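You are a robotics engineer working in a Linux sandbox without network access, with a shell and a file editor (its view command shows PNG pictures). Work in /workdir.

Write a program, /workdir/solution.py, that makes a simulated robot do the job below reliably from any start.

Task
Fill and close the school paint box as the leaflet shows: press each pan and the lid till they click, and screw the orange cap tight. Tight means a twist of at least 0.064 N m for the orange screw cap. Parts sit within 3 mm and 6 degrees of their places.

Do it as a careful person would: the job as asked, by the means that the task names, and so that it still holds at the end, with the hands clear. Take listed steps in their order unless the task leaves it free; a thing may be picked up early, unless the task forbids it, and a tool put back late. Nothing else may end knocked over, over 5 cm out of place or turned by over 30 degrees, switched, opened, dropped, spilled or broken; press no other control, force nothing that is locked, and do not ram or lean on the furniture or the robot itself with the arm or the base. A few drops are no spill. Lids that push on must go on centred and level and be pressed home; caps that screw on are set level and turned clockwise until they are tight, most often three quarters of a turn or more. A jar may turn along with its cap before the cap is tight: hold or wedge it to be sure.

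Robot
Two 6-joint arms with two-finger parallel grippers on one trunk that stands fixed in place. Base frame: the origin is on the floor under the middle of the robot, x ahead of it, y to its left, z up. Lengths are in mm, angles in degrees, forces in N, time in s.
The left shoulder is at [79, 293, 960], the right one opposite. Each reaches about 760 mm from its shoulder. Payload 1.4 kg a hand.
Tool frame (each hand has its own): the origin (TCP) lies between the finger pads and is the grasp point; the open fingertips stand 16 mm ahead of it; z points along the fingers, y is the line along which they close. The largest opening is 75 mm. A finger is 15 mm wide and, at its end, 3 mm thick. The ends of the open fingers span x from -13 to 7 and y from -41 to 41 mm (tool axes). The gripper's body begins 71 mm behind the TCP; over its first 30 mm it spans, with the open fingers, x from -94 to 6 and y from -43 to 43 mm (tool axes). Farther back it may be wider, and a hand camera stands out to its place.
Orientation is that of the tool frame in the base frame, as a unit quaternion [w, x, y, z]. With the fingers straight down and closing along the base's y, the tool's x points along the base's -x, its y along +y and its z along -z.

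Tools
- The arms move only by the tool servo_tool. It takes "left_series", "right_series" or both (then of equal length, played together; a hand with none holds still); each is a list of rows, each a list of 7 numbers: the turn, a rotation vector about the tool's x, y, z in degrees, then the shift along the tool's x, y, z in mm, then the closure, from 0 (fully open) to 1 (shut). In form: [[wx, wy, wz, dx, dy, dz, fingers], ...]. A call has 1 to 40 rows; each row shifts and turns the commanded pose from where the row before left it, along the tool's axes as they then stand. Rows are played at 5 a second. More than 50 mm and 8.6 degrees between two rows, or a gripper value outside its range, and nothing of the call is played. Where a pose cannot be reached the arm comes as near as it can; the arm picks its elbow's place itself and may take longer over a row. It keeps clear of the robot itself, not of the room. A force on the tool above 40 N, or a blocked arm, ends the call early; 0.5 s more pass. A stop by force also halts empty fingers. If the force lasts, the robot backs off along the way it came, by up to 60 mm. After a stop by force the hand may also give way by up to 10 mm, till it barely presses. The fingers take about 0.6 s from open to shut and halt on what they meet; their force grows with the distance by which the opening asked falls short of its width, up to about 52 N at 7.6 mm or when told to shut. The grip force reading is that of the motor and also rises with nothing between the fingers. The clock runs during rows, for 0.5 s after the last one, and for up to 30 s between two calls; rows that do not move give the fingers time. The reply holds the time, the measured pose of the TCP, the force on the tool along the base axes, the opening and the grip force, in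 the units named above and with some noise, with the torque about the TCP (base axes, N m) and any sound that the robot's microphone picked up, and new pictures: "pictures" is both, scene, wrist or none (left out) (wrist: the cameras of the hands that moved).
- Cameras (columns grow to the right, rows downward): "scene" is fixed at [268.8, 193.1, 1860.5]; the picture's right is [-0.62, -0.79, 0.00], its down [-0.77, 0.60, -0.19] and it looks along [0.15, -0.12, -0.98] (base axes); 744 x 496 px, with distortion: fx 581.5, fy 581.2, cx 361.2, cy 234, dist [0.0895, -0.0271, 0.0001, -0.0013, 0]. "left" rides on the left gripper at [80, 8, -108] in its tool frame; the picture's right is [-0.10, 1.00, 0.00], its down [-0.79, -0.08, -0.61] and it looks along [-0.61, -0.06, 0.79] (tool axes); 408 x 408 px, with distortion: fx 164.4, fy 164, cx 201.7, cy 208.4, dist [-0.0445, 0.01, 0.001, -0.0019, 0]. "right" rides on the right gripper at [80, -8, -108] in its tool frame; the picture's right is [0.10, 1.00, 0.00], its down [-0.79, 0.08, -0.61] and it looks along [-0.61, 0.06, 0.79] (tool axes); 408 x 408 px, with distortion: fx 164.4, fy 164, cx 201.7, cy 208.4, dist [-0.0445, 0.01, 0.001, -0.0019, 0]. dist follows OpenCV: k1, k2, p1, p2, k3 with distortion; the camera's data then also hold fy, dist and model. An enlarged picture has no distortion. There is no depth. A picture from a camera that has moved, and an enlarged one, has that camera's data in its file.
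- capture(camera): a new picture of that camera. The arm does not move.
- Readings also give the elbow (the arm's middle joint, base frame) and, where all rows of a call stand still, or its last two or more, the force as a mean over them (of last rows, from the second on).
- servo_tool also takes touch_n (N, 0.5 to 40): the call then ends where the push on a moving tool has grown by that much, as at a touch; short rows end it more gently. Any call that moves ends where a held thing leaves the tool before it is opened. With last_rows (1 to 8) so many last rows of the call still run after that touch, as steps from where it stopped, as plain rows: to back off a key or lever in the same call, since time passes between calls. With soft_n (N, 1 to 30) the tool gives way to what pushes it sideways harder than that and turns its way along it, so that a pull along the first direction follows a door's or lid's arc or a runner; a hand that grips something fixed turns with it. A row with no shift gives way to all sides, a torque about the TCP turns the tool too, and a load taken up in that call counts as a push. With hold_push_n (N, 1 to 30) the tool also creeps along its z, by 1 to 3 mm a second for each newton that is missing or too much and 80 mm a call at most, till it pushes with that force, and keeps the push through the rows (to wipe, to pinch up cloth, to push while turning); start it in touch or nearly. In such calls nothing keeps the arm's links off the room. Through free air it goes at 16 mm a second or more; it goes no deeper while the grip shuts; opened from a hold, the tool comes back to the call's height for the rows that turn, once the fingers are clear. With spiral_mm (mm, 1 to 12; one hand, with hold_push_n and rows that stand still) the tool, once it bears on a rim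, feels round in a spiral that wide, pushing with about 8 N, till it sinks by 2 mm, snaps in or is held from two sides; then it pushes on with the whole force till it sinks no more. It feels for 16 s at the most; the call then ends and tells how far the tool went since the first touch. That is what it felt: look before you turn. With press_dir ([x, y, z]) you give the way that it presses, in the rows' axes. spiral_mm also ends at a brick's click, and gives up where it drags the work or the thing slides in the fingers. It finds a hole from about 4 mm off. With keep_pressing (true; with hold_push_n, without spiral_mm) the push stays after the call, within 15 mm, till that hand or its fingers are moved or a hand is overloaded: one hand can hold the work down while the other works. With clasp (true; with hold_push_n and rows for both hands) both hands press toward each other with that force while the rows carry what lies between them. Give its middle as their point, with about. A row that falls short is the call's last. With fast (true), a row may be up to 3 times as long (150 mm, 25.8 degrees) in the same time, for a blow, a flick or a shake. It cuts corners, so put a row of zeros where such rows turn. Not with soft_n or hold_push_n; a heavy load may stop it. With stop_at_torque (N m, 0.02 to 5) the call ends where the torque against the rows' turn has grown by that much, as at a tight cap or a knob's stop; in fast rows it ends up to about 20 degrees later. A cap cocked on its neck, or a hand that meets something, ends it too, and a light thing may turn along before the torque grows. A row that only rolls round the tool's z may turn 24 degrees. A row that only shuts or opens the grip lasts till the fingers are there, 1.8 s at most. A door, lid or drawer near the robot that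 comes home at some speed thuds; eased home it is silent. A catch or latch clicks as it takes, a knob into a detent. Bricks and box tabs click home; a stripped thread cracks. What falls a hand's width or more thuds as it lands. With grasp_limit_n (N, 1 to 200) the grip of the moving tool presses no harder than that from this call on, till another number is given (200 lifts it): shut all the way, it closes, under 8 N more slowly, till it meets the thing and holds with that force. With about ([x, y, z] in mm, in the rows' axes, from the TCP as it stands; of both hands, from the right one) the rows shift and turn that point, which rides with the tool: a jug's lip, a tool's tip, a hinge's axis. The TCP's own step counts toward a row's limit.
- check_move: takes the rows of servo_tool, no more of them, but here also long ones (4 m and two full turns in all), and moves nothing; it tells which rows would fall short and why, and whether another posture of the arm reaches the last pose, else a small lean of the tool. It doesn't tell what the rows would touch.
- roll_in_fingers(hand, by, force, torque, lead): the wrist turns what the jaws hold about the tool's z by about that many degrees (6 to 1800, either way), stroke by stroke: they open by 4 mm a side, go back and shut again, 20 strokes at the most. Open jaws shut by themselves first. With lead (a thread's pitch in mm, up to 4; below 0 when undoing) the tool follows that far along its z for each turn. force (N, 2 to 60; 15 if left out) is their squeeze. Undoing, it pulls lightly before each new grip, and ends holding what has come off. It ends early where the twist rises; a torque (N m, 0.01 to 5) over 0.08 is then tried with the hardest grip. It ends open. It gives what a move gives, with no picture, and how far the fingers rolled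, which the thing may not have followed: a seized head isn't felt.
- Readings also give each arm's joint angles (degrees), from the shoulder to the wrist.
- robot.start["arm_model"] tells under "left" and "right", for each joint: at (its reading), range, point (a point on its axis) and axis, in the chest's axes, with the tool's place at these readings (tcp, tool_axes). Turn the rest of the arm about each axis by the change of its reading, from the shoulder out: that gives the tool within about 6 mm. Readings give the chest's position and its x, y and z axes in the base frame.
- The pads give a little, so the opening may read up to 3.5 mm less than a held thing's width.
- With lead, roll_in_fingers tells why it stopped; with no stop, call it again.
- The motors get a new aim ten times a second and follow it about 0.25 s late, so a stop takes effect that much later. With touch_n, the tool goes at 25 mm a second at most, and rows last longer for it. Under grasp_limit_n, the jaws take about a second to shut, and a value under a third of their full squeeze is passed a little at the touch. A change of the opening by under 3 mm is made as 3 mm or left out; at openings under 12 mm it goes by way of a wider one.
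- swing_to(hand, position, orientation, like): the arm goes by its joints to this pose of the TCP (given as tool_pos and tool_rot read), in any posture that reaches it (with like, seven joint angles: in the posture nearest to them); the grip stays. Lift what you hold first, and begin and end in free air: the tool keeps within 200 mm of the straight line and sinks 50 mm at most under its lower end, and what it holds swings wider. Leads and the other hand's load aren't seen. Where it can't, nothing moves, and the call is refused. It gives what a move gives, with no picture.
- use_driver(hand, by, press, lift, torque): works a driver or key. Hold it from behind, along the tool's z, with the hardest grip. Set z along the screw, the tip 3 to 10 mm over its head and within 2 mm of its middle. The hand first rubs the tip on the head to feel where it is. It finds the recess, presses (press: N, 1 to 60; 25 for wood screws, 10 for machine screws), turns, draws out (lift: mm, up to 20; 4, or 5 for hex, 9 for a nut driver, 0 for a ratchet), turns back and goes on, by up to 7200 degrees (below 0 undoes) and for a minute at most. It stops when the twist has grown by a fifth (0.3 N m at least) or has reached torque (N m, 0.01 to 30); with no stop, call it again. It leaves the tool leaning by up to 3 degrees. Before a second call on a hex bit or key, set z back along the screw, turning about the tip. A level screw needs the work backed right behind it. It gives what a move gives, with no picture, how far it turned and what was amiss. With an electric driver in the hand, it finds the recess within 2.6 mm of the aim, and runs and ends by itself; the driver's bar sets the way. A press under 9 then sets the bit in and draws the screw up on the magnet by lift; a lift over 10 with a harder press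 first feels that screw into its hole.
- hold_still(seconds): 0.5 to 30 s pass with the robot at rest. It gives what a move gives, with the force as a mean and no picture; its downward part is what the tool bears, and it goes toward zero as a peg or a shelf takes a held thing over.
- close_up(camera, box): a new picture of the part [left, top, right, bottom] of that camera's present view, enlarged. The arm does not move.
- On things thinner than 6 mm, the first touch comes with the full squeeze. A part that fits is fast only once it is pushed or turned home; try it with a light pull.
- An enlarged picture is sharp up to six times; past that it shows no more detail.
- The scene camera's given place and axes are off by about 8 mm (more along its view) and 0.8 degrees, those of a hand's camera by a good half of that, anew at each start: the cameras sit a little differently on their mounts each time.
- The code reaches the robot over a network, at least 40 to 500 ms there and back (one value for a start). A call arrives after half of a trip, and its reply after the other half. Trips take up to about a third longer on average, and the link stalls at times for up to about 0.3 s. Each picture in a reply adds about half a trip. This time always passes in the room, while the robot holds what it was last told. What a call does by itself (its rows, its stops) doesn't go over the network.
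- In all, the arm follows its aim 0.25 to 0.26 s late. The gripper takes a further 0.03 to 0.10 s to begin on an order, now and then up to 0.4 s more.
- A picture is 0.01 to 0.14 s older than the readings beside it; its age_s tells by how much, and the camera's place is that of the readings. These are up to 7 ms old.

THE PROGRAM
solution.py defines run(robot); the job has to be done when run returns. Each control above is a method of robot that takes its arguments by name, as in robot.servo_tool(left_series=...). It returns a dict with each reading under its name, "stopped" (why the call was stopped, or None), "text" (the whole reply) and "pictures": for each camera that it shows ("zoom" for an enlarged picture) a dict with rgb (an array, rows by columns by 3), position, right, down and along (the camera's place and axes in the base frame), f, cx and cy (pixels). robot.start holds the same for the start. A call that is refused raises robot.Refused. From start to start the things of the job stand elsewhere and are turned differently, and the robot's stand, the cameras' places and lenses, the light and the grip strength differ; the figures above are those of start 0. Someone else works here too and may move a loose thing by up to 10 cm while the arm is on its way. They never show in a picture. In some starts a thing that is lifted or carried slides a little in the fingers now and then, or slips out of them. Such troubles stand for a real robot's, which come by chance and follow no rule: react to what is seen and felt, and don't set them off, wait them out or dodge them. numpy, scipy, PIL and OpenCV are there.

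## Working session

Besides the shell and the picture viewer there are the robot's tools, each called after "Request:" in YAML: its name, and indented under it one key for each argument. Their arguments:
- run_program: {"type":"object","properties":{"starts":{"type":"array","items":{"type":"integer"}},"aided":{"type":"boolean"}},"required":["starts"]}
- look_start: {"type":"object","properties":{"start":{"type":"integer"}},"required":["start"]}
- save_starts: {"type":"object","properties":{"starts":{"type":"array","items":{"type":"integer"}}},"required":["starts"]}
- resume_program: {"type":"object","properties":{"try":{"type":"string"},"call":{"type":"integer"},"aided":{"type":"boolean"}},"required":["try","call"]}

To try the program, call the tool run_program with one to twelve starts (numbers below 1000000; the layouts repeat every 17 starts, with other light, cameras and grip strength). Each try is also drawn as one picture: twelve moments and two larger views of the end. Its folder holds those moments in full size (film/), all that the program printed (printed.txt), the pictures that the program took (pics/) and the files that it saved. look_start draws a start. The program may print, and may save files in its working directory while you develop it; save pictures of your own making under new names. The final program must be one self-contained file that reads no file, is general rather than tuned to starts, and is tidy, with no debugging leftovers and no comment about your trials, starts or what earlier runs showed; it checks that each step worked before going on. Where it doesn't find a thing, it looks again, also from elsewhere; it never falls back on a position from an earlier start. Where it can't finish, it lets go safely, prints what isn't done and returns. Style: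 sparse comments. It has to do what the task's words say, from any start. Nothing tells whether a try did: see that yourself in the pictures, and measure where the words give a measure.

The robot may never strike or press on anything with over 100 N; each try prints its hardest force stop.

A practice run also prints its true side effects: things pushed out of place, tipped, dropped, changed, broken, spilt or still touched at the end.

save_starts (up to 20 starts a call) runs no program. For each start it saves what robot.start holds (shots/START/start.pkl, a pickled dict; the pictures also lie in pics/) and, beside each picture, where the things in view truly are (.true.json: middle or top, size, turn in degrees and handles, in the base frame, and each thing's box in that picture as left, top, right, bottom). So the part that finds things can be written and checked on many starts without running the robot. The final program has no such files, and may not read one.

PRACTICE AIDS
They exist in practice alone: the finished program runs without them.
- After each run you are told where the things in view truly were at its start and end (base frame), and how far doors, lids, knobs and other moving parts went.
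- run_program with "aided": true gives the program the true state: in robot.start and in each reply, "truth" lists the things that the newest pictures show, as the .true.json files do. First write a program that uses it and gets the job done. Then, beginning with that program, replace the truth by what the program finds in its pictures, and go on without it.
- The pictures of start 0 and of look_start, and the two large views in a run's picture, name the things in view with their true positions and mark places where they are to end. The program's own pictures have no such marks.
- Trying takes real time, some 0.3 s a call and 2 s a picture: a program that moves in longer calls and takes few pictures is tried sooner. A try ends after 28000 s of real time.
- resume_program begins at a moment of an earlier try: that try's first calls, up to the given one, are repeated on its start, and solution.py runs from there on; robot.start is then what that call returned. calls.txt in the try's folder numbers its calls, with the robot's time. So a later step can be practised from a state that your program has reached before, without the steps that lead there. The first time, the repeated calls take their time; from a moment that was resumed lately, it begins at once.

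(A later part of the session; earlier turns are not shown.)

```bash
cd /workdir && cat src/50_arm.py src/46_spot.py
```

```text
# ---------------------------------------------------------------- one arm

STIFFNESS = np.array([80e3, 80e3, 80e3, 10e3, 10e3, 10e3])  # N mm per radian
JOINT_LOW, JOINT_HIGH = np.array([[-100, -25, 25, -76, -75, -113], [100, 100, 160, 76, 75, 113]]) * DEG
# The corners of the gripper's body and of its camera, and how far each has to stay from the middle of the trunk.
BULK = np.r_[corners((-96, -46, -105), (8, 46, -66)), corners((80, -20, -124), (101, 20, -99))]
KEEP_OFF = np.repeat((175.0, 152.0), 8)


def camera_pose(pic):
    axes = Rotation.from_matrix(np.transpose([pic["right"], pic["down"], pic["along"]]))
    return pose(axes.as_matrix(), pic["position"])


def between(a, b, shares):
    step, shares = gap(a, b), np.asarray(shares)[:, None]
    return pose(Rotation.from_rotvec(shares * step[3:]).as_matrix() @ a[:3, :3], a[:3, 3] + shares * step[:3])


def rows_between(hand, a, b):
    """The fewest rows that lead straight from one joint command to another."""
    for n in itertools.count(1):
        qs = np.linspace(a, b, n + 1)
        tools = chain(hand, qs)[0]
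        steps = inv(tools[:-1]) @ tools[1:]
        shifts, turns = steps[:, :3, 3], log(steps) / DEG
        if norm(shifts).max() < 49 and norm(turns).max() < 8.5:
            return list(zip(qs[1:], np.c_[turns, shifts]))


class Arm:
    """Moves and looks with one arm. Poses given to it are true ones, in the box's frame.

    To the shared list clicks it adds 1 for each catch that it hears take, and -1 for each that lets go.
    """

    def __init__(self, robot, hand, box, clicks):
        self.robot, self.hand, self.clicks = robot, hand, clicks
        self.note(robot.start)
        self.aim, self.asked = self.q, self.opening
        self.goal, self.trim, self.adrift, self.parked = self.q, np.zeros(6), True, False
        self.cal = Calibration(hand, box, inv(self.read) @ camera_pose(robot.start["pictures"][hand]))

    def note(self, reply):
        w, x, y, z = reply[self.hand + "_tool_rot"]
        self.read = pose(Rotation.from_quat([x, y, z, w]).as_matrix(), reply[self.hand + "_tool_pos"])
        self.q = joints(self.hand, self.read)[0]
        self.opening = reply[self.hand + "_gripper_width"]
        self.reply = reply
        self.listen(reply)

    def listen(self, reply):
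        heard = " ".join(line for line in reply["text"].splitlines() if line.startswith("heard"))
        self.clicks += [1 if sound == "snap" else -1 for sound, _ in itertools.groupby(re.findall("snap|pop", heard))]

    def clicked_since(self, count):
        return self.clicks[count:][-1:] == [1]

    @property
    def tool(self):
        return self.cal.tool(self.q)

    def room(self, tool):
        """Joint readings for tool poses, and the margin to the arm's limits (mm or degrees; below 0: out of reach)."""
        q, spare = self.cal.joints(tool)
        bulk = apply(chain(self.hand, q)[0], BULK)[..., :2]
        trunk = (norm(np.maximum(abs(bulk) - (0, 260), 0)) - KEEP_OFF).min(-1)
        return q, np.min([np.minimum(q - JOINT_LOW, JOINT_HIGH - q).min(-1) / DEG, spare, trunk], 0)

    def play(self, qs, opening=None, may_stop=False, **options):
        """Runs through these joint commands, one a row. If it may stop, returns why it did, or None."""
        self.asked = self.asked if opening is None else opening
        closure = float(np.clip(1 - self.asked / OPEN, 0, 1))
        path = [row for a, b in zip([self.aim, *qs], qs) for row in rows_between(self.hand, a, b)]
        for part in batches(path, 40):
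            rows = [[*step.round(5).tolist(), closure] for _, step in part]
            self.note(self.robot.servo_tool(**{self.hand + "_series": rows}, **options))
            self.aim = part[-1][0]
            misses = np.array(re.findall(r"short by ([\d.]+) mm and ([\d.]+) deg", self.reply["text"]), float)
            self.adrift |= misses.size > 0
            stop = self.reply["stopped"] or ("out of reach" if (misses > 6).any() else None)
            if stop:
                self.aim, self.goal, self.trim, self.adrift = self.q, self.q, np.zeros(6), True
                if may_stop:
                    return stop
                raise Setback(stop)
        return None

    def anchor(self):
        """Sets the commanded pose outright: at the start and after a stop it is known only roughly."""
        x, y, z, w = Rotation.from_matrix(self.read[:3, :3]).as_quat().tolist()
        with contextlib.suppress(self.robot.Refused):
            reply = self.robot.swing_to(hand=self.hand, position=self.read[:3, 3].tolist(), orientation=[w, x, y, z],
                                        like=self.reply[self.hand + "_joint angles"])
            self.aim, self.goal, self.trim, self.adrift = self.q, self.q, np.zeros(6), False
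            self.note(reply)

    def follow(self, qs, opening=None, rest=1, **options):
        self.goal = qs[-1]
        return self.play(np.r_[qs, [qs[-1]] * rest].reshape(-1, 6) + self.trim if rest else qs + self.trim,
                         opening, **options)

    def line(self, start, end, pace):
        step = gap(start, end)
        n = int(max(norm(step[:3]) / pace, norm(step[3:]) / (7 * DEG))) + 1
        return self.cal.joints(between(start, end, np.arange(1, n + 1) / n))[0]

    def slide(self, *tools, pace=20, **options):
        """Goes straight from pose to pose, by pace mm a row."""
        stops = (self.cal.tool(self.goal),) + tools
        return self.follow(np.concatenate([self.line(a, b, pace) for a, b in zip(stops, stops[1:])]), **options)

    def settle(self, within=0.7, tries=3):
        """Makes up for what the soft joints fall short of their goal."""
        for _ in range(tries):
            miss = gap(self.tool, self.cal.tool(self.goal))
            if norm(miss[:3]) < within and norm(miss[3:]) < 0.8 * DEG:
                break
            self.trim = self.trim + 0.8 * (self.goal - self.q)
            self.follow([self.goal])

    def nudge(self, step):
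        """Adds a small step to all commands that follow."""
        tool = self.cal.tool(self.goal)
        self.trim = self.trim + self.cal.joints(moved(tool, step))[0] - self.cal.joints(tool)[0]

    def load(self, force, at, moment=(0, 0, 0)):
        """How far beyond its goal each joint must be sent for the tool to push with this force at a point."""
        wrench = np.r_[force, moment + np.cross(at - self.cal.tool(self.goal)[:3, 3], force)]
        return jacobian(self.hand, self.goal).T @ wrench / STIFFNESS

    def press(self, at, forces):
        """Pushes down at a point, harder and harder, until something clicks."""
        goal, trim, count = self.goal, self.trim, len(self.clicks)
        for force in forces:
            self.goal = goal
            self.trim = trim + self.load(-force * Z, at)
            self.follow([goal], rest=2, may_stop=True)
            if self.clicked_since(count):
                break
        self.goal, self.trim = self.q, np.zeros(6)

    def dip(self, height, depth=0.0):
        """Rises by height and sinks slowly to depth below the goal: then friction acts alike each time."""
        tool = self.cal.tool(self.goal)
        levels = np.r_[np.multiply(height, (0.5, 1, 1))[:3 * (height > 0)], np.arange(height - 1.5, -depth, -1.5), -depth]
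        self.follow(self.cal.joints(pose(tool[:3, :3], tool[:3, 3] + np.outer(levels, Z)))[0])

    def touch_down(self):
        for _ in range(6):
            height = self.tool[2, 3]
            self.slide(raised(self.cal.tool(self.goal), -5), pace=2.6)
            if height - self.tool[2, 3] < 2.5:
                break

    def let_go(self, opening, push=0.7):
        """Takes all strain but a light push out of the arm, so that it drags nothing along, and opens the fingers."""
        self.goal = self.q
        self.trim = self.load(-push * Z, self.tool[:3, 3])
        self.follow([self.goal], rest=0, may_stop=True)
        for _ in range(3):
            self.grip(opening, 2, may_stop=True)
            if self.opening > opening - 1.5:
                break
        self.trim = np.zeros(6)

    def rise(self, height, **options):
        self.slide(backed(self.cal.tool(self.goal), height), pace=12, **options)

    def grip(self, opening, rows=1, **options):
        return self.play([self.aim] * rows, opening, **options)

    def look(self, points=None, margin=0.0):
        """An enlarged picture that holds the points, or the whole view."""
        lens, box = self.robot.start["pictures"][self.hand], np.array([0, 0, 408, 408])
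        if points is not None:
            local = apply(inv(self.cal.camera(self.q)), np.reshape(points, (-1, 3)))
            depth = np.maximum(local[:, 2:], 20)
            flat = np.clip(local[:, :2] / depth, -1.5, 1.5)
            uv = flat * (1 + lens["dist"][0] * (flat ** 2).sum(1, keepdims=True)) * lens["f"] + (lens["cx"], lens["cy"])
            pad = margin * lens["f"] / depth * (1 + (flat ** 2).sum(1, keepdims=True))
            low, high = np.clip((uv - pad).min(0), 0, 408), np.clip((uv + pad).max(0), 0, 408)
            half = np.clip((high - low).max() / 2, 34, 204)
            middle = np.clip((low + high) / 2, half, 408 - half)
            box = np.r_[middle - half, middle + half]
        reply = self.robot.close_up(camera=self.hand, box=[int(b) for b in box])
        self.listen(reply)
        pic = reply["pictures"]["zoom"]
        q = joints(self.hand, camera_pose(pic) @ inv(self.cal.seat))[0]
        view = View(pic, self.cal.camera(q))
        view.q, view.arm, view.tool, view.opening = q, self, self.cal.tool(q), self.opening
        view.block_fingers(view.tool, self.opening)
        return view

    def travel(self, tool, terrain, carried=None, opening=None, above=35.0):
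        """Goes to a pose in free air. An empty hand that is stopped on the way rises and sets out once more."""
        self.cal.unpin()
        for last in (carried is not None, True):
            if self.adrift:
                self.anchor()
            self.trim = np.zeros(6)
            if not self.follow(self.route(tool, terrain, carried, opening, above), opening, may_stop=not last):
                return
            self.slide(moved(self.tool, (25, 0, 50)), may_stop=True)

    def route(self, tool, terrain, carried, opening, above):
        """The way by the joints to a pose, with the shoulder raised to stay above everything."""
        end = self.cal.joints(tool)[0]
        rough = self.cal.tool(self.goal + np.linspace(0, 1, 30)[:, None] * (end - self.goal))
        steps = gap(rough[:-1], rough[1:])
        n = int(np.maximum(norm(steps[:, :3]) / 40, norm(steps[:, 3:]) / (8 * DEG)).sum()) + 2
        qs = self.goal + np.linspace(0, 1, n + 1)[:, None] * (end - self.goal)
        points = hand_points(max(self.asked, opening or 0))
        points = points if carried is None else np.r_[points, carried]
        swept = apply(self.cal.tool(qs), points)
        clear = terrain.clearance(swept)
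        way = np.r_[0, np.cumsum(norm(np.diff(swept, axis=0)).max(1))]
        wanted = np.minimum(above, np.minimum(clear[0] + 0.5 * way, clear[-1] + 0.5 * (way[-1] - way)))
        lift = np.maximum(wanted - clear, 0)
        lift[1:-1] = np.maximum(lift, 0.6 * ndimage.maximum_filter1d(lift, 3))[1:-1]
        qs[:, 1] -= lift / np.maximum(norm(chain(self.hand, qs)[0][:, :2, 3] - arm_root(self.hand)[:2]) - 60, 120)
        return qs[1:]

    def vantages(self, target, distance, terrain, slant=20.0, above=25.0):
        """Tool poses that see the target slant degrees off the fingers' direction, their lines of sight and costs."""
        yaw, tilt = np.meshgrid(np.arange(-135, 136, 15), np.arange(-30, 46, 7.5))
        turns = facing(yaw.ravel(), tilt.ravel())
        spot = self.cal.seat[:3, 3] + distance * (rot(Y, -slant * DEG) @ Z)
        tools = pose(turns, target - turns @ spot)
        q, margin = self.room(tools)
        good = (margin > 0) & (terrain.clearance(apply(tools, hand_points(self.asked))) > above)
        sight = unit(target - (tools @ self.cal.seat)[:, :3, 3])
        return tools[good], sight[good], abs(q - self.goal).max(-1)[good] / (300 * DEG) + 1.2 * np.exp(-margin[good] / 10)

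    def find_fingers(self):
        """Learns the camera's seat from the open fingers in its picture."""
        mount = self.cal.mount()
        view = self.look(apply(self.tool, finger_sections(OPEN)[:, :3].reshape(-1, 3)), 6)
        view.cam, view.clear[2:-2, 2:-2] = mount, 1
        shift = carry_over(view.eye, np.zeros(3))
        outline = finger_outline(OPEN)
        fit = Fit(lambda *_: outline, [view], np.eye(4), shift @ np.diag(sigmas(5, 0.4) ** 2) @ shift.T,
                  (8, 6, 4, 3, 2, 1, 0.7, 0.5))
        if fit.share > 0.65:
            self.cal.add_mount(inv(fit.pose) @ mount, shift.T @ fit.info @ shift / 2)
        return fit.share > 0.65

    def find_box(self, view, edges, learn=True):
        """Corrects the view's camera pose by the box's edges in it. Returns whether they were found."""
        shift = carry_over(view.eye, np.zeros(3))
        doubt = shift @ self.cal.doubt(view.q) @ shift.T
        fit = Fit(lambda *_: edges, [view], np.eye(4), 4 * doubt, (4, 3, 2, 1, 1))
        if fit.share < 0.85 and fit.count > 150:
            for start in box_guesses(view, 50, 2.0)[:3]:
                wide = Fit(lambda *_: edges, [view], start, 9 * doubt + np.diag(sigmas(4, 1) ** 2), (8, 6, 4, 2, 1, 1), np.eye(4))
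                fit = max(fit, wide, key=lambda f: f.support)
        view.fit = fit
        if fit.share < (0.5 if norm(fit.pose[:3, 3]) < 8 else 0.75) or fit.support < 60:
            return False
        shift = carry_over(view.eye, fit.pose[:3, 3])
        view.cam = inv(fit.pose) @ view.cam
        if learn and fit.share > 0.7:
            self.cal.add_camera(view.q, view.cam, shift.T @ fit.info @ shift)
        view.tool = view.cam @ inv(self.cal.mount())
        return True


def enclosed_spots(view, middle, reach, cell=1.25):
    """Points near the middle that edges surround as they would a small part, each with a score up to 1."""
    points = grid(middle[:2] - reach, middle[:2] + reach, 5, cell)
    rgb, seen = top_view(view, points)
    if not seen.any():
        return []
    seen = ndimage.binary_erosion(seen, iterations=4)
    slopes = np.gradient(cv2.GaussianBlur(np.log(rgb + 12), (0, 0), 0.8), axis=(0, 1))
    whole = np.sqrt((slopes[0] ** 2 + slopes[1] ** 2).sum(-1)) + 1e-9
    floor, sides = max(4 * np.quantile(whole[seen], 0.4), 0.025) if seen.any() else 1, []
    for angle in np.arange(16) * np.pi / 8:
        way = np.array([np.cos(angle), np.sin(angle)])
        across = norm(way[0] * slopes[0] + way[1] * slopes[1])
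        clear = (across ** 2 / (across ** 2 + floor ** 2) * (across / whole) ** 2 * seen).astype(np.float32)
        ray = np.zeros((41, 41), np.uint8)
        ray[tuple((20 + np.outer(np.arange(5, 24) / cell, way)).round().astype(int).T)] = 1
        sides.append(cv2.dilate(clear, ray, borderValue=0))
    score = cv2.GaussianBlur(np.sort(sides, 0)[:6].mean(0), (0, 0), 4 / cell)
    peaks = (score == ndimage.maximum_filter(score, 25)) & (score > 0.12)
    return list(zip(score[peaks], points[peaks]))


def streak(view, middle, reach, channel, height):
    """The longest slender patch of strong red (channel 0), or of blue (2) beside the box: its length and its pose."""
    points = grid(middle[:2] - reach, middle[:2] + reach, height, 1.0)
    rgb, seen = top_view(view, points)
    if not seen.any():
        return 0, None
    rgb = rgb / np.median(rgb[seen] / rgb[seen].mean(-1, keepdims=True), 0)
    rival = rgb[..., 1:].max(-1) if channel == 0 else rgb[..., 0]
    ground = view.on_plane(view.pixels(points)[0], 5)
    beside = (abs(ground[..., :2]) > BOX_HALF + 6).any(-1) | (channel == 0)
    strong = seen & (rgb[..., channel] > 1.5 * rival + 4) & beside & ((points[..., 0] < 140) | (abs(points[..., 1]) > 280))
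    labels, count = ndimage.label(ndimage.binary_opening(strong, iterations=2))
    best = 0, None
    for k in range(1, count + 1):
        spots = points[labels == k]
        spread, axes = np.linalg.eigh(np.cov(spots[:, :2].T))
        width, length = np.sqrt(12 * spread)
        if length > max(2.4 * width, 45, best[0]) and width < 28:
            best = length, pose(rot(Z, np.arctan2(axes[1, 1], axes[0, 1])), spots.mean(0))
    return best


def cake_line(view, place):
    """How deep the dark line is that a cake on this pan's top would draw inside the rim, as a share of the brightness."""
    depths = []
    for out, along in ((X, Y), (-X, Y), (Y, X), (-Y, X)):
        points = 6 * Z + np.linspace(-0.7, 0.7, 40)[:, None] * along * PAN.half + out * PAN.half
        rgb, seen = top_view(view, apply(place, points + np.arange(-4.5, 0.1, 0.15)[:, None, None] * out))
        if seen.all():
            level = rgb.mean((1, 2))
            brim = np.minimum(np.maximum.accumulate(level), np.maximum.accumulate(level[::-1])[::-1])
            depths.append((brim - level).max() / level.max())
    return max(depths, default=0.0)


# For the two long parts: the colour channel and height of their streak, and their likely poses in its frame.
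STREAKS = {BRUSH: (0, 14.0, [pose(rot(Y, way * np.pi / 2), (21 * way, 0, -2)) for way in (1, -1)]),
           LID: (2, 45.0, [pose(rot(Z, np.pi / 2) @ rot(X, lean * DEG), (0, 0, -28)) for lean in (0, -3, 3)])}


def fit_long(shape, views, point):
    channel, height, poses = STREAKS[shape]
    places = [streak(view, point, 110, channel, height)[1] for view in views]
    fits = [Fit(shape.edges, views, place @ way, sigmas(8, 4), (10, 8, 6, 4, 3, 2, 1.2), slack=1.5)
            for place in places if place is not None for way in poses]
    return max(fits, key=lambda fit: fit.merit, default=None)


HUES = {DABBER: (1.0, 0.82, 0.2), ERASER: (0.22, 0.62, 0.4), CAP: (1.0, 0.45, 0.18)}
PAINTS = {"white": (0.89, 0.88, 0.89), "yellow": (0.9, 0.73, 0.2), "orange": (0.86, 0.43, 0.2),
          "red": (0.72, 0.21, 0.21), "pink": (0.91, 0.53, 0.68), "purple": (0.43, 0.26, 0.59),
          "blue": (0.19, 0.32, 0.67), "teal": (0.14, 0.53, 0.57), "green": (0.24, 0.54, 0.26),
          "brown": (0.41, 0.28, 0.21), "grey": (0.52, 0.53, 0.57), "black": (0.22, 0.22, 0.24)}


def paint_distance(a, b):
    """How unlike two colours are. Brightness counts for little, as a shadow may lie on one of them."""
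    a, b = np.maximum(a, 0.01), np.maximum(b, 0.01)
    return np.hypot(norm(a / a.sum() - b / b.sum()), 0.2 * np.log(a.sum() / b.sum()))


def shows_hue(view, point, hue):
    rgb, seen = top_view(view, grid(point[:2] - 15, point[:2] + 15, point[2], 1.0))
    rgb = rgb[seen] / surroundings(view, point)
    chroma = rgb / (rgb.sum(-1, keepdims=True) + 1e-3) - 1 / 3
    return np.sum((norm(chroma) > 0.08) & (unit(chroma) @ unit(hue - np.mean(hue)) > 0.95)) > 60


def paint_seen(view, place):
    """The colour of a pan's cake, with its white rim as 1, or None if the view does not show it."""
    colour = face_colour(view, place, PAN)
    rim, seen = top_view(view, apply(place, Edges.rectangle(6 * Z, (21, 31), 0, 1.0).points)[None])
    if colour is None or seen.mean() < 0.5:
        return None
    grey = surroundings(view, place[:3, 3])
    return colour / grey * grey.mean() / np.quantile(rim[seen].mean(-1), 0.87)


def identify(views, point):
    """The small part that lies at the point, as its shape and fit, or None."""
    patches, fits = [Patch(view, point) for view in views], {}
    for reach, shape in itertools.product((9, 18), SKETCHES):
        if shape not in HUES or any(shows_hue(view, point, HUES[shape]) for view in views):
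            fit = search(shape, views, patches, reach)
            fits[shape] = max(fit, fits.get(shape, fit), key=lambda f: f.merit)
        found = max(fits, key=lambda s: fits[s].merit)
        if fits[found].share > (0.65 if shape is CAP else 0.85):
            break
    fit = fits[found]
    if fit.share < 0.6:
        return None
    if found in (PAN, CAP) and is_flipped(found, views, fit):
        fit = Fit(found.edges, views, fit.pose @ pose(rot(X, np.pi)), sigmas(5, 10), (2.5, 1.5, 1, 0.7),
                  slack=1.5, shifts=fit.shifts)
    return found, fit


def face_colour(view, place, shape):
    """The colour in the middle of a part's top, or None if the view does not show it."""
    top = apply(place, grid(-0.5 * shape.half, 0.5 * shape.half, shape.half[2], 1.0))
    rgb, seen = top_view(view, top)
    if seen.mean() > 0.5 and unit(view.eye - place[:3, 3]) @ place[:3, 2] > 0.3:
        return np.median(rgb[seen], 0)
    return None


def is_flipped(shape, views, fit):
    """Whether top and bottom are mistaken for each other: a pan's top has its cake, and a cap is dark inside."""
    votes = []
    for (k, view), side in itertools.product(enumerate(views), (1, -1)):
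        place = fit.seen_by(view, k) @ pose(rot(X, (side < 0) * np.pi))
        colour = face_colour(view, place, shape)
        if colour is None:
            continue
        around = surroundings(view, place[:3, 3])
        if shape is CAP:
            votes.append(side if colour[0] > 0.45 * around[0] else -side)
        elif np.ptp(colour / around) > 0.25 * (colour / around).max():
            votes.append(3 * side)
        else:
            votes.append(side * np.clip(cake_line(view, place) / 0.02 - 1, -1, 3))
    return sum(votes) < 0 if votes else shape is CAP and fit.pose[2, 2] < 0


def surroundings(view, point):
    """The colour of the grey ground around a part."""
    ring = rot(Z, np.arange(60) * 6 * DEG) @ X * np.array([24, 28, 32])[:, None, None]
    rgb, seen = top_view(view, ring + point)
    return np.median(rgb[seen], 0) + 1 if seen.any() else np.full(3, 128.0)
```

```bash
cd /workdir && ls runs | tail -14; cat dev/dbg.py; grep -v 'box [lr] \|hold \|slid' runs/030_start96/trace.txt | awk '/===== brush/,0' | cut -c1-220 | head -120
```

```text
028_start82
029_start82
030_start68
030_start69
030_start70
030_start71
030_start72
030_start78
030_start80
030_start81
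030_start83
030_start92
030_start96
030_start99
import pickle,time,inspect as _insp,traceback
np.set_printoptions(precision=1,suppress=True,linewidth=200)
LOG=[]; OUT=open('trace.txt','w',buffering=1); JOB=[None]; CALLS=[0]; BRIEF=[]
def dg(s): return np.r_[s[:3],s[3:]/DEG]
def now(): return max(a.reply['time'] for a in JOB[0].bench.arms) if JOB[0] else 0
def P(*a): print(f'[{now():.0f}|{len(LOG)-1}]',*a,file=OUT)
def B(*a): P('**',*a); BRIEF.append((f'[{now():.0f}] '+' '.join(map(str,a)))[:700 if 'Error' in str(a) else 110])
def tl(T): return round(np.arccos(np.clip(-T[2,2],-1,1))/DEG)
def wrap(owner,name,before=None,after=None):
    f=getattr(owner,name) if not isinstance(owner,dict) else owner[name]
    def g(*a,**k):
        if before: before(*a,**k)
        r=f(*a,**k)
        if after: after(r,*a,**k)
        return r
    if isinstance(owner,dict): owner[name]=g
    else: setattr(owner,name,g)
def callers():
    f=_insp.currentframe(); o=[]
    while f:
        if f.f_code.co_name not in('g','callers','<lambda>','_look','_play','_sb'): o.append(f.f_code.co_name)
        f=f.f_back
    return o
def _v(r,self,pic,cam): self.jpg=cv2.imencode('.jpg',pic['rgb'][...,::-1],[1,95,cv2.IMWRITE_JPEG_SAMPLING_FACTOR,cv2.IMWRITE_JPEG_SAMPLING_FACTOR_444])[1]
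wrap(View,'__init__',after=_v)
def _look(v,self,*a,**k):
    v.log=dict(tag='<'.join(callers()[:2]),jpg=v.jpg,bgr=True,f=v.f,centre=v.centre,cam=v.cam,tool=v.tool,opening=v.opening,hand=self.hand,q=v.q,time=self.reply['time'],truth=self.truth); LOG.append(v.log)
wrap(Arm,'look',after=_look)
def _track(f,shape,v,place,*a,**k):
    if 'check_hold' in v.log['tag']: P('   slid?',round(f.share,2),f.count,dg(gap(place,f.pose))); return
    v.log.update(uv=v.pixels(shape.edges(v,f.pose).placed(f.pose).points)[0].astype('f4'),share=f.share,shape=shape.name,start=place,pose=f.pose,fcam=v.cam)
    P('   track',v.log['tag'],round(f.share,2),f.count,dg(gap(place,f.pose)),'open',v.opening)
wrap(globals(),'track',after=_track)
def _ch0(s,part,*a): part.was=part.hold
def _ch(r,s,part,*a):
    v=part.views[-1]; m=unhidden(part.shape,s.bench.terrain(),True); f=Fit(m,[v],part.hold,sigmas(.001,.001),(.7,))
    v.log.update(uv=v.pixels(m(v,part.hold).placed(part.hold).points)[0].astype('f4'),share=f.share,shape=part.shape.name,start=part.was,pose=part.hold,first=part.first_hold,fcam=v.cam)
    P('   hold',v.log['tag'][11:],round(f.share,2),f.count,len(part.views),dg(gap(part.was,part.hold)),'open',v.opening)
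wrap(Job,'check_hold',before=_ch0,after=_ch)
TRUTH={}
def _listen(r,s,reply):
    for t in reply.get('truth') or []: TRUTH[t['name']]=t
    s.truth=reply.get('truth')
wrap(Arm,'listen',after=_listen)
def _box(ok,self,v,edges,learn=True):
    v.log.update(uv=v.pixels(edges.points)[0].astype('f4'),share=v.fit.share,ok=ok,learn=learn,fcam=v.cam,info=v.fit.info)
    P('   box',self.hand[0],ok,round(v.fit.share,2),v.fit.count,dg(gap(np.eye(4),v.fit.pose)))
wrap(Arm,'find_box',after=_box)
def _seat(f,shape,terrain,views,place):
    for v in views: v.log.update(uv=v.pixels(unhidden(shape,terrain)(v,f.pose).placed(f.pose).points)[0].astype('f4'),share=f.share,shape=shape.name,start=place,pose=f.pose,fcam=v.cam)
    P('   seat',shape.name,len(views),round(f.share,2),f.count,dg(gap(place,f.pose)))
wrap(globals(),'seat_fit',after=_seat)
wrap(Bench,'look_in_box',after=lambda r,s,part:P('  in_box',r,part.spot,part.pose[2,:3]*100))
wrap(Job,'poke',before=lambda s,part,step:B(' poke',step.name))
def _id(r,views,point):
    for k,v in enumerate(views):
        v.log.update(spot=point)
        if r: T=r[1].seen_by(v,k); v.log.update(uv=v.pixels(r[0].edges(v,T).placed(T).points)[0].astype('f4'),share=r[1].share,shape=r[0].name,pose=r[1].pose)
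    P('  identify',point,r and (r[0].name,round(r[1].share,2),r[1].pose[:3,3],180-tl(r[1].pose)))
wrap(globals(),'identify',after=_id)
def _note(r,self,reply):
    ex=[l[:170] for l in reply['text'].split('\n') if l and not l.startswith(('time','left_','right_','chest','left joints','right joints'))]
    if JOB[0] and (reply.get('stopped') or any('heard' in e or 'reach' in e for e in ex)): (P if all('snap' in e or 'torque' in e or ('blocked' in e and 'press' in callers()) or 'stops so far' in e for e in ex) else B)('  !!',self.hand,callers()[2:5],ex)
wrap(Arm,'note',after=_note)
def FM(a): return np.array(a.reply[a.hand+'_wrist_force']),np.array(a.reply[a.hand+'_moment'])*100
wrap(Job,'__init__',after=lambda r,s,robot:JOB.__setitem__(0,s))
STEP=[0]
wrap(Job,'fit_in',before=lambda s,step,*a:(STEP.__setitem__(0,step.name),P('=====',step.name,'cpu',round(time.process_time()),MEM())))
wrap(Plan,'first_grasp',after=lambda r,s,place,*a:P('plan',r.arm.hand,'at',place[:3,3],'w',r.width,'tilt',tl(r.place@r.grasp),'cost',round(r.cost,1),'g',r.grasp[:3,3],'askew',round(norm(log(r.hold@r.grasp))/DEG),'margin',round(r.arm.room(r.place@r.grasp)[1])))
wrap(Job,'take',after=lambda r,s,part,*a:B('replan') if not r else P(' taken',part.holder.opening,'paint',part.paints and (np.median(part.paints,0)*100).round()))
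wrap(Job,'bring',before=lambda s,part,place:P(' bring',callers()[0],place[:3,3],'tilt',tl(place@inv(part.hold)),'up',place[2,:3]))
wrap(Job,'insert',after=lambda r,s,part,plan,step,goal:(P if r else B)(' inserted',step.name,r,dg(gap(goal,part.pose))))
def _off(r,s,part,place,*a,**k):
    LOG[-1].update(part=moved(place,-r),hold=part.hold,vtool=LOG[-1].get('fcam',LOG[-1]['cam'])@inv(part.holder.cal.mount()),step=STEP[0]); P('  offset',callers()[1],dg(r),'F',FM(part.holder)[0])
wrap(Job,'offset',after=_off)
wrap(Arm,'press',after=lambda r,a,*x:P('  pressed clicks',sum(a.clicks),*FM(a)))
wrap(Arm,'let_go',before=lambda a,o,*x:P('  let_go',o,*FM(a),'at',a.tool[:3,3],'yaw',round(np.arctan2(-a.tool[0,1],a.tool[1,1])/DEG),'w',a.opening))
wrap(Bench,'look_again',before=lambda s,part:P(' look_again',part.shape.name,part.spot))
wrap(Bench,'scan',before=lambda s,pts,*a:P(' scan',len(pts),[x.name for x in s.missing()]))
wrap(Job,'stroke_for',after=lambda r,s,cap,*a:P(' stroke',r[0].hand,len(r[1]),tl(r[1][0]),r[1][0][:3,3]))
wrap(Job,'turn_cap',after=lambda r,s,a,*x:P('  turned',r,a.opening,*FM(a)))
def _sb(self,*a): Exception.__init__(self,*a); B('SETBACK',STEP[0],str(a[0])[:60],*callers()[1:4])
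Setback.__init__=_sb
def save(**kw): pickle.dump(LOG,open('log.pkl','wb'))
_run=run
def run(robot):
    try: _run(robot)
    except Exception: B(traceback.format_exc()[-700:])
    finally:
        save(); print('\n'.join(BRIEF[:8])); print('done',len(JOB[0].done),'cpu',round(time.process_time()),'clicks',sum(JOB[0].bench.clicks),'mem',MEM())
def _sv(r,b):
    if not hasattr(b,'dumped'):
        b.dumped=1; pickle.dump(dict(parts=[(p.shape.name,p.pose,p.paints) for p in b.parts],cal=[(a.cal.box,a.cal.seat,a.cal.values) for a in b.arms]),open('parts.pkl','wb'))
wrap(Bench,'survey',after=_sv)
[2002|532] ===== brush cpu 297 [422, 422]
[2002|532] plan left at [-74.9 281.3  12.9] w 8.6 tilt 7 cost 0.6 g [ 0.  11.4  1.5] askew 0 margin 15
[2011|533]    track find<take 0.87 108 [-0.2 -1.7  0.5  0.1  0.  -0.2] open 22.3
[2016|534]    track find<take 0.86 131 [-0.1 -1.2  0.4 -0.2  0.  -0.1] open 22.3
[2022|535]    track find<take 0.85 131 [ 0.1  0.6  0.1 -0.   0.   0.1] open 22.3
[2027|536]    track find<take 0.82 131 [-0.2  0.5  0.3  0.1  0.   0.1] open 22.3
[2031|537]  taken 8.1 paint []
[2031|537]  bring insert [-53.   28.   45.4] tilt 7 up [-0.  1.  0.]
[2042|541]   offset line_up [-1.2 -0.2  0.5  0.2  0.2  0.1] F [-0.7  0.1  0.2]
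[2046|543]   offset line_up [ 0.5 -0.6  2.7  0.3  0.6  0.1] F [-0.1 -0.1  0.7]
[2050|545]   offset line_up [ 0.1  0.2 -1.1  1.1  0.4  0.3] F [-0.3  0.7  0. ]
[2054|547]   offset line_up [-0.7  1.2 -3.1  0.4  0.2 -0.3] F [0.2 0.5 0.2]
[2060|549]   offset feel_in [-0.7  1.   0.2  0.3  0.   0.2] F [-1.4  0.5  1.7]
[2060|549]   let_go 18.6 [-1.4  0.5  1.7] [ 4. -2.  3.] at [-51.8  27.5  27.2] yaw 90 w 8.1
[2068|551]    seat brush 1 0.93 81 [ 0.1 -0.   0.1 -0.2 -0.   0.2]
[2068|551]  inserted brush True [0. 0. 0. 0. 0. 0.]
[2068|551] ===== eraser cpu 301 [449, 449]
[2068|551] plan left at [-148.9  235.9    7.3] w 40.0 tilt 31 cost 4.2 g [  0.   -5.8 -17.5] askew 0 margin 41
[2074|552]    track find<take 0.81 62 [-0.4 -0.3  0.7  0.7  1.2  0.2] open 54.1
[2080|553]    track find<take 0.73 62 [-0.2 -0.3  0.7 -0.1  0.1 -0.4] open 54.1
[2085|554]    track find<take 0.69 62 [-1.1  0.9  0.8 -0.3 -0.1 -0.1] open 54.1
[2089|555]  taken 37.6 paint []
[2089|555]  bring insert [-51.  -88.   40.4] tilt 31 up [ 0.  0. -1.]
[2100|559]   offset line_up [-0.4 -1.8  1.1 -0.3  0.3 -0.3] F [-0.4  1.   0.7]
[2104|561]   offset line_up [-0.4 -0.1  0.7  0.1  0.4  0.2] F [-0.1  0.4  1.1]
[2107|563]   offset feel_in [-1.   0.6 -0.6  0.2  0.4  0.2] F [-0.1  0.3  2.5]
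[2107|563]   let_go 50.0 [-0.1  0.3  2.5] [4. 7. 2.] at [-54.8 -88.7  29.5] yaw 0 w 37.6
[2114|565]    seat eraser 1 0.84 32 [ 0.   0.   0.7  0.3  0.  -0.4]
[2114|565] ** SETBACK eraser the part may not be in its place transfer fit_in carry_out
[2116|565]  look_again eraser [-51.  -88.   11.4]
[2129|571]    seat eraser 3 0.77 78 [-0.6  0.5  1.2  0.  -0.2 -0.5]
[2129|571]    track views_of<look_in_box 0.72 34 [-0.3 -0.3 -2.  -1.1 -1.  -0.5] open 74.5
[2129|571]    track views_of<look_in_box 0.79 23 [-0.3 -0.2 -1.7  1.8 -2.6  0.5] open 74.5
[2129|571]    track views_of<look_in_box 0.82 23 [-0.7  0.1 -0.7 -1.3  0.7 -0.1] open 74.5
[2129|571]    track views_of<look_in_box 0.81 42 [ 2.3  0.  -1.3 -0.5 -4.4 -1.7] open 74.5
[2129|571]    track views_of<look_in_box 0.81 42 [ 2.2  0.  -1.3 -0.5 -4.3 -1.7] open 74.5
[2129|571]    track views_of<look_in_box 0.81 42 [ 2.3  0.  -1.3 -0.5 -4.4 -1.7] open 74.5
[2129|571]    track views_of<look_in_box 0.81 49 [-0.2 -0.1  0.9  0.6 -1.5 -0.2] open 74.5
[2129|571]    track views_of<look_in_box 0.81 49 [-0.2 -0.1  0.9  0.6 -1.5 -0.2] open 74.5
[2129|571]    track views_of<look_in_box 0.81 49 [-0.2 -0.1  0.9  0.6 -1.5 -0.2] open 74.5
[2129|571]   in_box True [-51.3 -87.7  12.2] [  -1.5    2.6 -100. ]
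[2129|571] ===== dabber cpu 306 [481, 481]
[2129|571] plan left at [-163.6  354.9    6.2] w 36.0 tilt 52 cost 7.3 g [  0.   -7.  -16.2] askew 0 margin 13
[2136|572]    track find<take 0.85 62 [-1.8  0.6 -1.2 -0.9  0.9  0.4] open 50.5
[2141|573]    track find<take 0.84 62 [ 2.6  2.8 -1.2  0.3  0.7 -1.1] open 50.5
[2144|574]    track find<take 0.8 50 [ 2.7  7.3 -1.1 -0.  -0.   0.2] open 50.5
[2149|575]  taken 28.3 paint []
[2149|575]  bring insert [ -9. -88.  42.] tilt 38 up [ 0.  0. -1.]
[2160|579]   offset line_up [-0.2 -1.4  2.1 -0.1  0.1 -0.1] F [-0.8  1.1  0.7]
[2164|581]   offset line_up [ 0.4 -1.1  2.2 -0.2 -0.   0.2] F [-0.2  0.5  0.8]
[2168|583]   offset line_up [-0.2  0.3 -0.7  0.1 -0.2 -0.1] F [-0.7  0.2  0. ]
[2172|585]   offset feel_in [-2.   2.2 -2.7  0.5  1.2 -0.1] F [-0.7  1.9  1.9]
[2172|585]   let_go 46.0 [-0.7  1.9  1.9] [-3.  5. -1.] at [-14.2 -90.3  31. ] yaw 0 w 28.3
[2179|587]    seat dabber 1 0.31 36 [ 0.  -1.1  0.8  0.   0.   0.7]
[2179|587] ** SETBACK dabber the part may not be in its place transfer fit_in carry_out
[2182|587]  look_again dabber [ -9. -88.  13.]
[2192|593]    seat dabber 3 0.07 79 [-0.  -0.5  1.2 -0.2  0.1  0.1]
[2192|593]    track views_of<look_in_box 0.8 46 [  7.1  -1.3   3.7  -1.5 -13.1  -1.7] open 75.0
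[2192|593]    track views_of<look_in_box 0.8 47 [  7.1  -1.3   3.8  -1.6 -12.7  -1.9] open 75.0
[2192|593]    track views_of<look_in_box 0.8 46 [  7.2  -1.3   3.7  -1.4 -13.   -1.7] open 75.0
[2192|593]    track views_of<look_in_box 0.88 40 [  7.   -2.4   3.6  -0.6 -15.3  -0.1] open 75.0
[2192|593]    track views_of<look_in_box 0.91 40 [  7.   -2.4   3.6  -0.5 -15.3  -0. ] open 75.0
[2192|593]    track views_of<look_in_box 0.9 40 [  7.   -2.5   3.6  -0.7 -15.3  -0.1] open 75.0
[2192|593]    track views_of<look_in_box 0.78 41 [  6.6  -1.    4.2   0.2 -14.    1.4] open 75.0
[2192|593]    track views_of<look_in_box 0.77 41 [  6.6  -1.    4.2   0.3 -14.2   1.5] open 75.0
[2192|593]    track views_of<look_in_box 0.78 41 [  6.6  -1.    4.2   0.2 -14.    1.4] open 75.0
[2192|593]   in_box True [ -2.5 -89.1  17.2] [  0.1  27.5 -96.2]
[2192|593] plan right at [ -2.5 -89.1  17.2] w 36.0 tilt 46 cost 4.4 g [  0.   -5.8 -17.1] askew 0 margin 44
[2203|595]    track find<take 0.77 48 [ 1.3  0.3 -0.8  0.3  0.5 -0.5] open 50.1
[2207|596]    track find<take 0.66 48 [ 2.7 -0.5 -0.9 -0.2  0.3 -0.4] open 50.1
[2213|597]    track find<take 0.63 49 [ 3.7  1.8 -0.2 -0.5 -0.3 -0.1] open 50.1
[2218|598]    track find<take 0.63 49 [ 0.3  1.2 -0.3 -0.1 -0.1  0.2] open 50.1
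[2222|599]  taken 28.8 paint []
[2222|599]  bring insert [ -9. -88.  42.] tilt 31 up [ 0.  0. -1.]
[2230|603]   offset line_up [0.4 1.2 1.1 0.3 0.  0. ] F [1.2 0.8 0.9]
[2234|605]   offset line_up [-1.5 -0.  -1.9  0.2  0.4  0.2] F [ 0.6 -0.5  0.4]
[2238|607]   offset line_up [ 1.1  0.4  3.3  0.  -0.1 -0. ] F [1.5 1.3 0.2]
[2242|609]   offset line_up [ 0.3  0.6  0.  -0.1  0.   0.1] F [-0.7 -0.2  0.3]
[2246|611]   offset feel_in [-0.6  0.3 -0.7 -0.3  0.3  0.3] F [ 0.1 -0.9  1. ]
[2246|611]   let_go 46.0 [ 0.1 -0.9  1. ] [ 0.  1. -1.] at [-13.5 -89.1  31.9] yaw 0 w 28.8
[2253|613]    seat dabber 1 0.94 28 [ 0.1 -0.5  0.5 -0.2 -0.1  0.3]
[2253|613]  inserted dabber True [0. 0. 0. 0. 0. 0.]
[2263|615]    seat cap 1 0.96 50 [-0.  -0.4 -0.3  0.2  0.8  0. ]
[2268|617]    seat brush 1 0.93 88 [ 0.1 -0.1  0.5 -0.3 -0.   0.2]
[2273|619]    seat eraser 1 0.94 26 [-0.1 -0.4  0.6  0.1 -0.  -0.5]
[2276|621]    seat dabber 1 0.97 28 [-0.3 -0.8  0.7 -0.3  0.1  0.3]
[2276|621] ===== lid cpu 317 [503, 496]
[2276|621] plan left at [ 41.  282.9  18.5] w 60.0 tilt 29 cost 1.6 g [-5.8  0.  37.2] askew 0 margin 25
[2280|622]    track find<take 0.56 273 [ 0.9 -0.6  0.4 -0.1 -0.2  0.3] open 75.0
[2280|623]    track find<take 0.56 274 [ 0.8 -0.7  0.3 -0.  -0.2  0.2] open 75.0
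[2286|624]    track find<take 0.57 245 [ 0.3 -0.9  0.7 -0.   0.1 -0. ] open 75.0
[2292|625]    track find<take 0.54 239 [-0.9  1.4  0.   0.1 -0.1  0. ] open 75.0
[2297|626]    track find<take 0.54 242 [-0.   0.7  0.3 -0.  -0.   0. ] open 75.0
[2301|627]  taken 59.5 paint []
[2301|627]  bring insert [ 0.   0.  78.3] tilt 29 up [0. 0. 1.]
[2305|627] **   !! left ['follow', 'travel', 'bring'] ['stops so far: 2', 'stopped in row 10 (left hand): the arm was blocked; the commanded pose is now the measured one']
[2305|627] ** SETBACK lid stopped in row 10 (left hand): the arm was blocked; the comm follow travel bring
[2306|627]  bring insert [ 0.   0.  78.3] tilt 29 up [0. 0. 1.]
[2320|631] ** SETBACK lid the part is far off its place line_up insert transfer
[2324|631]  bring insert [ 0.   0.  78.3] tilt 29 up [0. 0. 1.]
[2338|635]   offset line_up [-2.  -0.2 -5.1 -0.2  0.3 -0.3] F [-0.1  0.1 -1. ]
[2342|637]   offset line_up [-0.1  0.1 -0.4 -0.3 -0.2  0. ] F [ 0.9  0.  -1.1]
[2346|639]   offset line_up [ 0.1  1.4 -0.  -0.1 -0.2  0.2] F [ 0.5  0.8 -0.4]
[2350|641]   offset line_up [0.5 1.1 1.4 0.1 0.  0.4] F [-0.1  0.3 -1. ]
[2356|643]   offset feel_in [-2.6  2.2 -3.7  0.5  0.4  0.3] F [-1.1  0.1 -1. ]
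[2360|645]   offset feel_in [-1.3  1.6 -3.4  0.4  0.2  0.2] F [ 0.5  0.  -0.3]
[2365|647]   offset feel_in [ 0.2  0.2 -3.6  0.2  0.1 -0.2] F [ 0.5 -0.1 -0.7]
[2370|649]   offset feel_in [-1.   0.2 -3.   0.2  0.2 -0.1] F [ 1.2 -1.4  0.6]
[2374|651]   offset feel_in [-0.  -0.3 -3.3  0.   0.1 -0.2] F [ 0.1 -0.1 -0.3]
[2379|653]   offset feel_in [ 0.2 -0.8 -3.6 -0.1 -0.3 -0.2] F [-0.3  0.4 -0.5]
[2384|655]   offset feel_in [ 0.  -0.6 -3.5  0.  -0.4 -0.2] F [ 0.1  0.5 -0.1]
[2397|658]   offset line_up [ 1.2 -1.   2.  -0.  -0.1 -0.3] F [-1.  -0.1 -0.9]
[2401|660]   offset line_up [ 0.1 -0.1  0.5 -0.   0.2  0.1] F [-0.5 -0.2 -0.2]
[2405|662]   offset feel_in [-2.6  0.5 -1.8 -0.   0.9  0.1] F [-2.2  1.4 -0.3]
[2412|662]   !! left ['follow', 'press', 'insert'] ['stops so far: 3', 'stopped in row 3 (left hand): the arm was blocked; the commanded pose is now the measured one']
[2412|662]   pressed clicks 12 [ 6.  -2.8  2.1] [20. 12. 11.]
[2412|662]   let_go 70.0 [ 6.  -2.8  2.1] [20. 12. 11.] at [-4.6  0.4 64.2] yaw -1 w 59.8
[2418|662]  inserted lid True [0. 0. 0. 0. 0. 0.]
[2418|662] **  poke lid
[2434|663]   !! left ['follow', 'press', 'poke'] ['stops so far: 4', 'stopped in row 3 (left hand): the arm was blocked (hand on something outside); the commanded pose is now the measured one']
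```

```bash
cd /workdir && cat dev/v5.py; python dev/v5.py 030_start96 621 626 627 628 629 630 631 643 662; sed -n 1,400p runs/030_start96/calls.txt | head -3; grep -n ' 230[0-9]\| 229[0-9]' runs/030_start96/calls.txt | cut -c1-250 | head -20
```

```text
from lib import *
L=load(glob.glob('runs/'+sys.argv[1])[0]+'/log.pkl'); idx=[]
for a in sys.argv[2:]:
    idx+=list(range(*map(int,a.split(':')))) if ':' in a else [int(a)]
ims=[]
for i in idx:
    l=L[i]; im=gam(cv2.imdecode(l['jpg'],1)[...,::-1].copy())
    for u in l.get('uv',[]):
        if abs(u).max()<2000: cv2.circle(im,tuple((u*16).round().astype(int).tolist()),12,(255,0,0),-1,cv2.LINE_AA,4)
    ims.append(im)
mont(ims,'pics/a.png',min(4,len(ims)),[f"{i} {L[i]['tag']} {L[i].get('share') or 0:.2f}" for i in idx])
1 0.8 s swing_to
2 3.9 s servo_tool
3 4.0 s close_up
1737:1737 2290.7 s servo_tool
1738:1738 2291.8 s servo_tool
1739:1739 2292.1 s close_up
1740:1740 2293.6 s servo_tool
1741:1741 2294.7 s servo_tool
1742:1742 2295.9 s servo_tool
1743:1743 2297.0 s servo_tool
1744:1744 2297.2 s close_up
1745:1745 2299.2 s servo_tool
1746:1746 2300.8 s servo_tool
1747:1747 2301.0 s close_up
1748:1748 2304.6 s servo_tool
1749:1749 2306.1 s servo_tool
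1750:1750 2307.1 s swing_to
1751:1751 2309.2 s servo_tool
1752:1752 2309.5 s close_up
```

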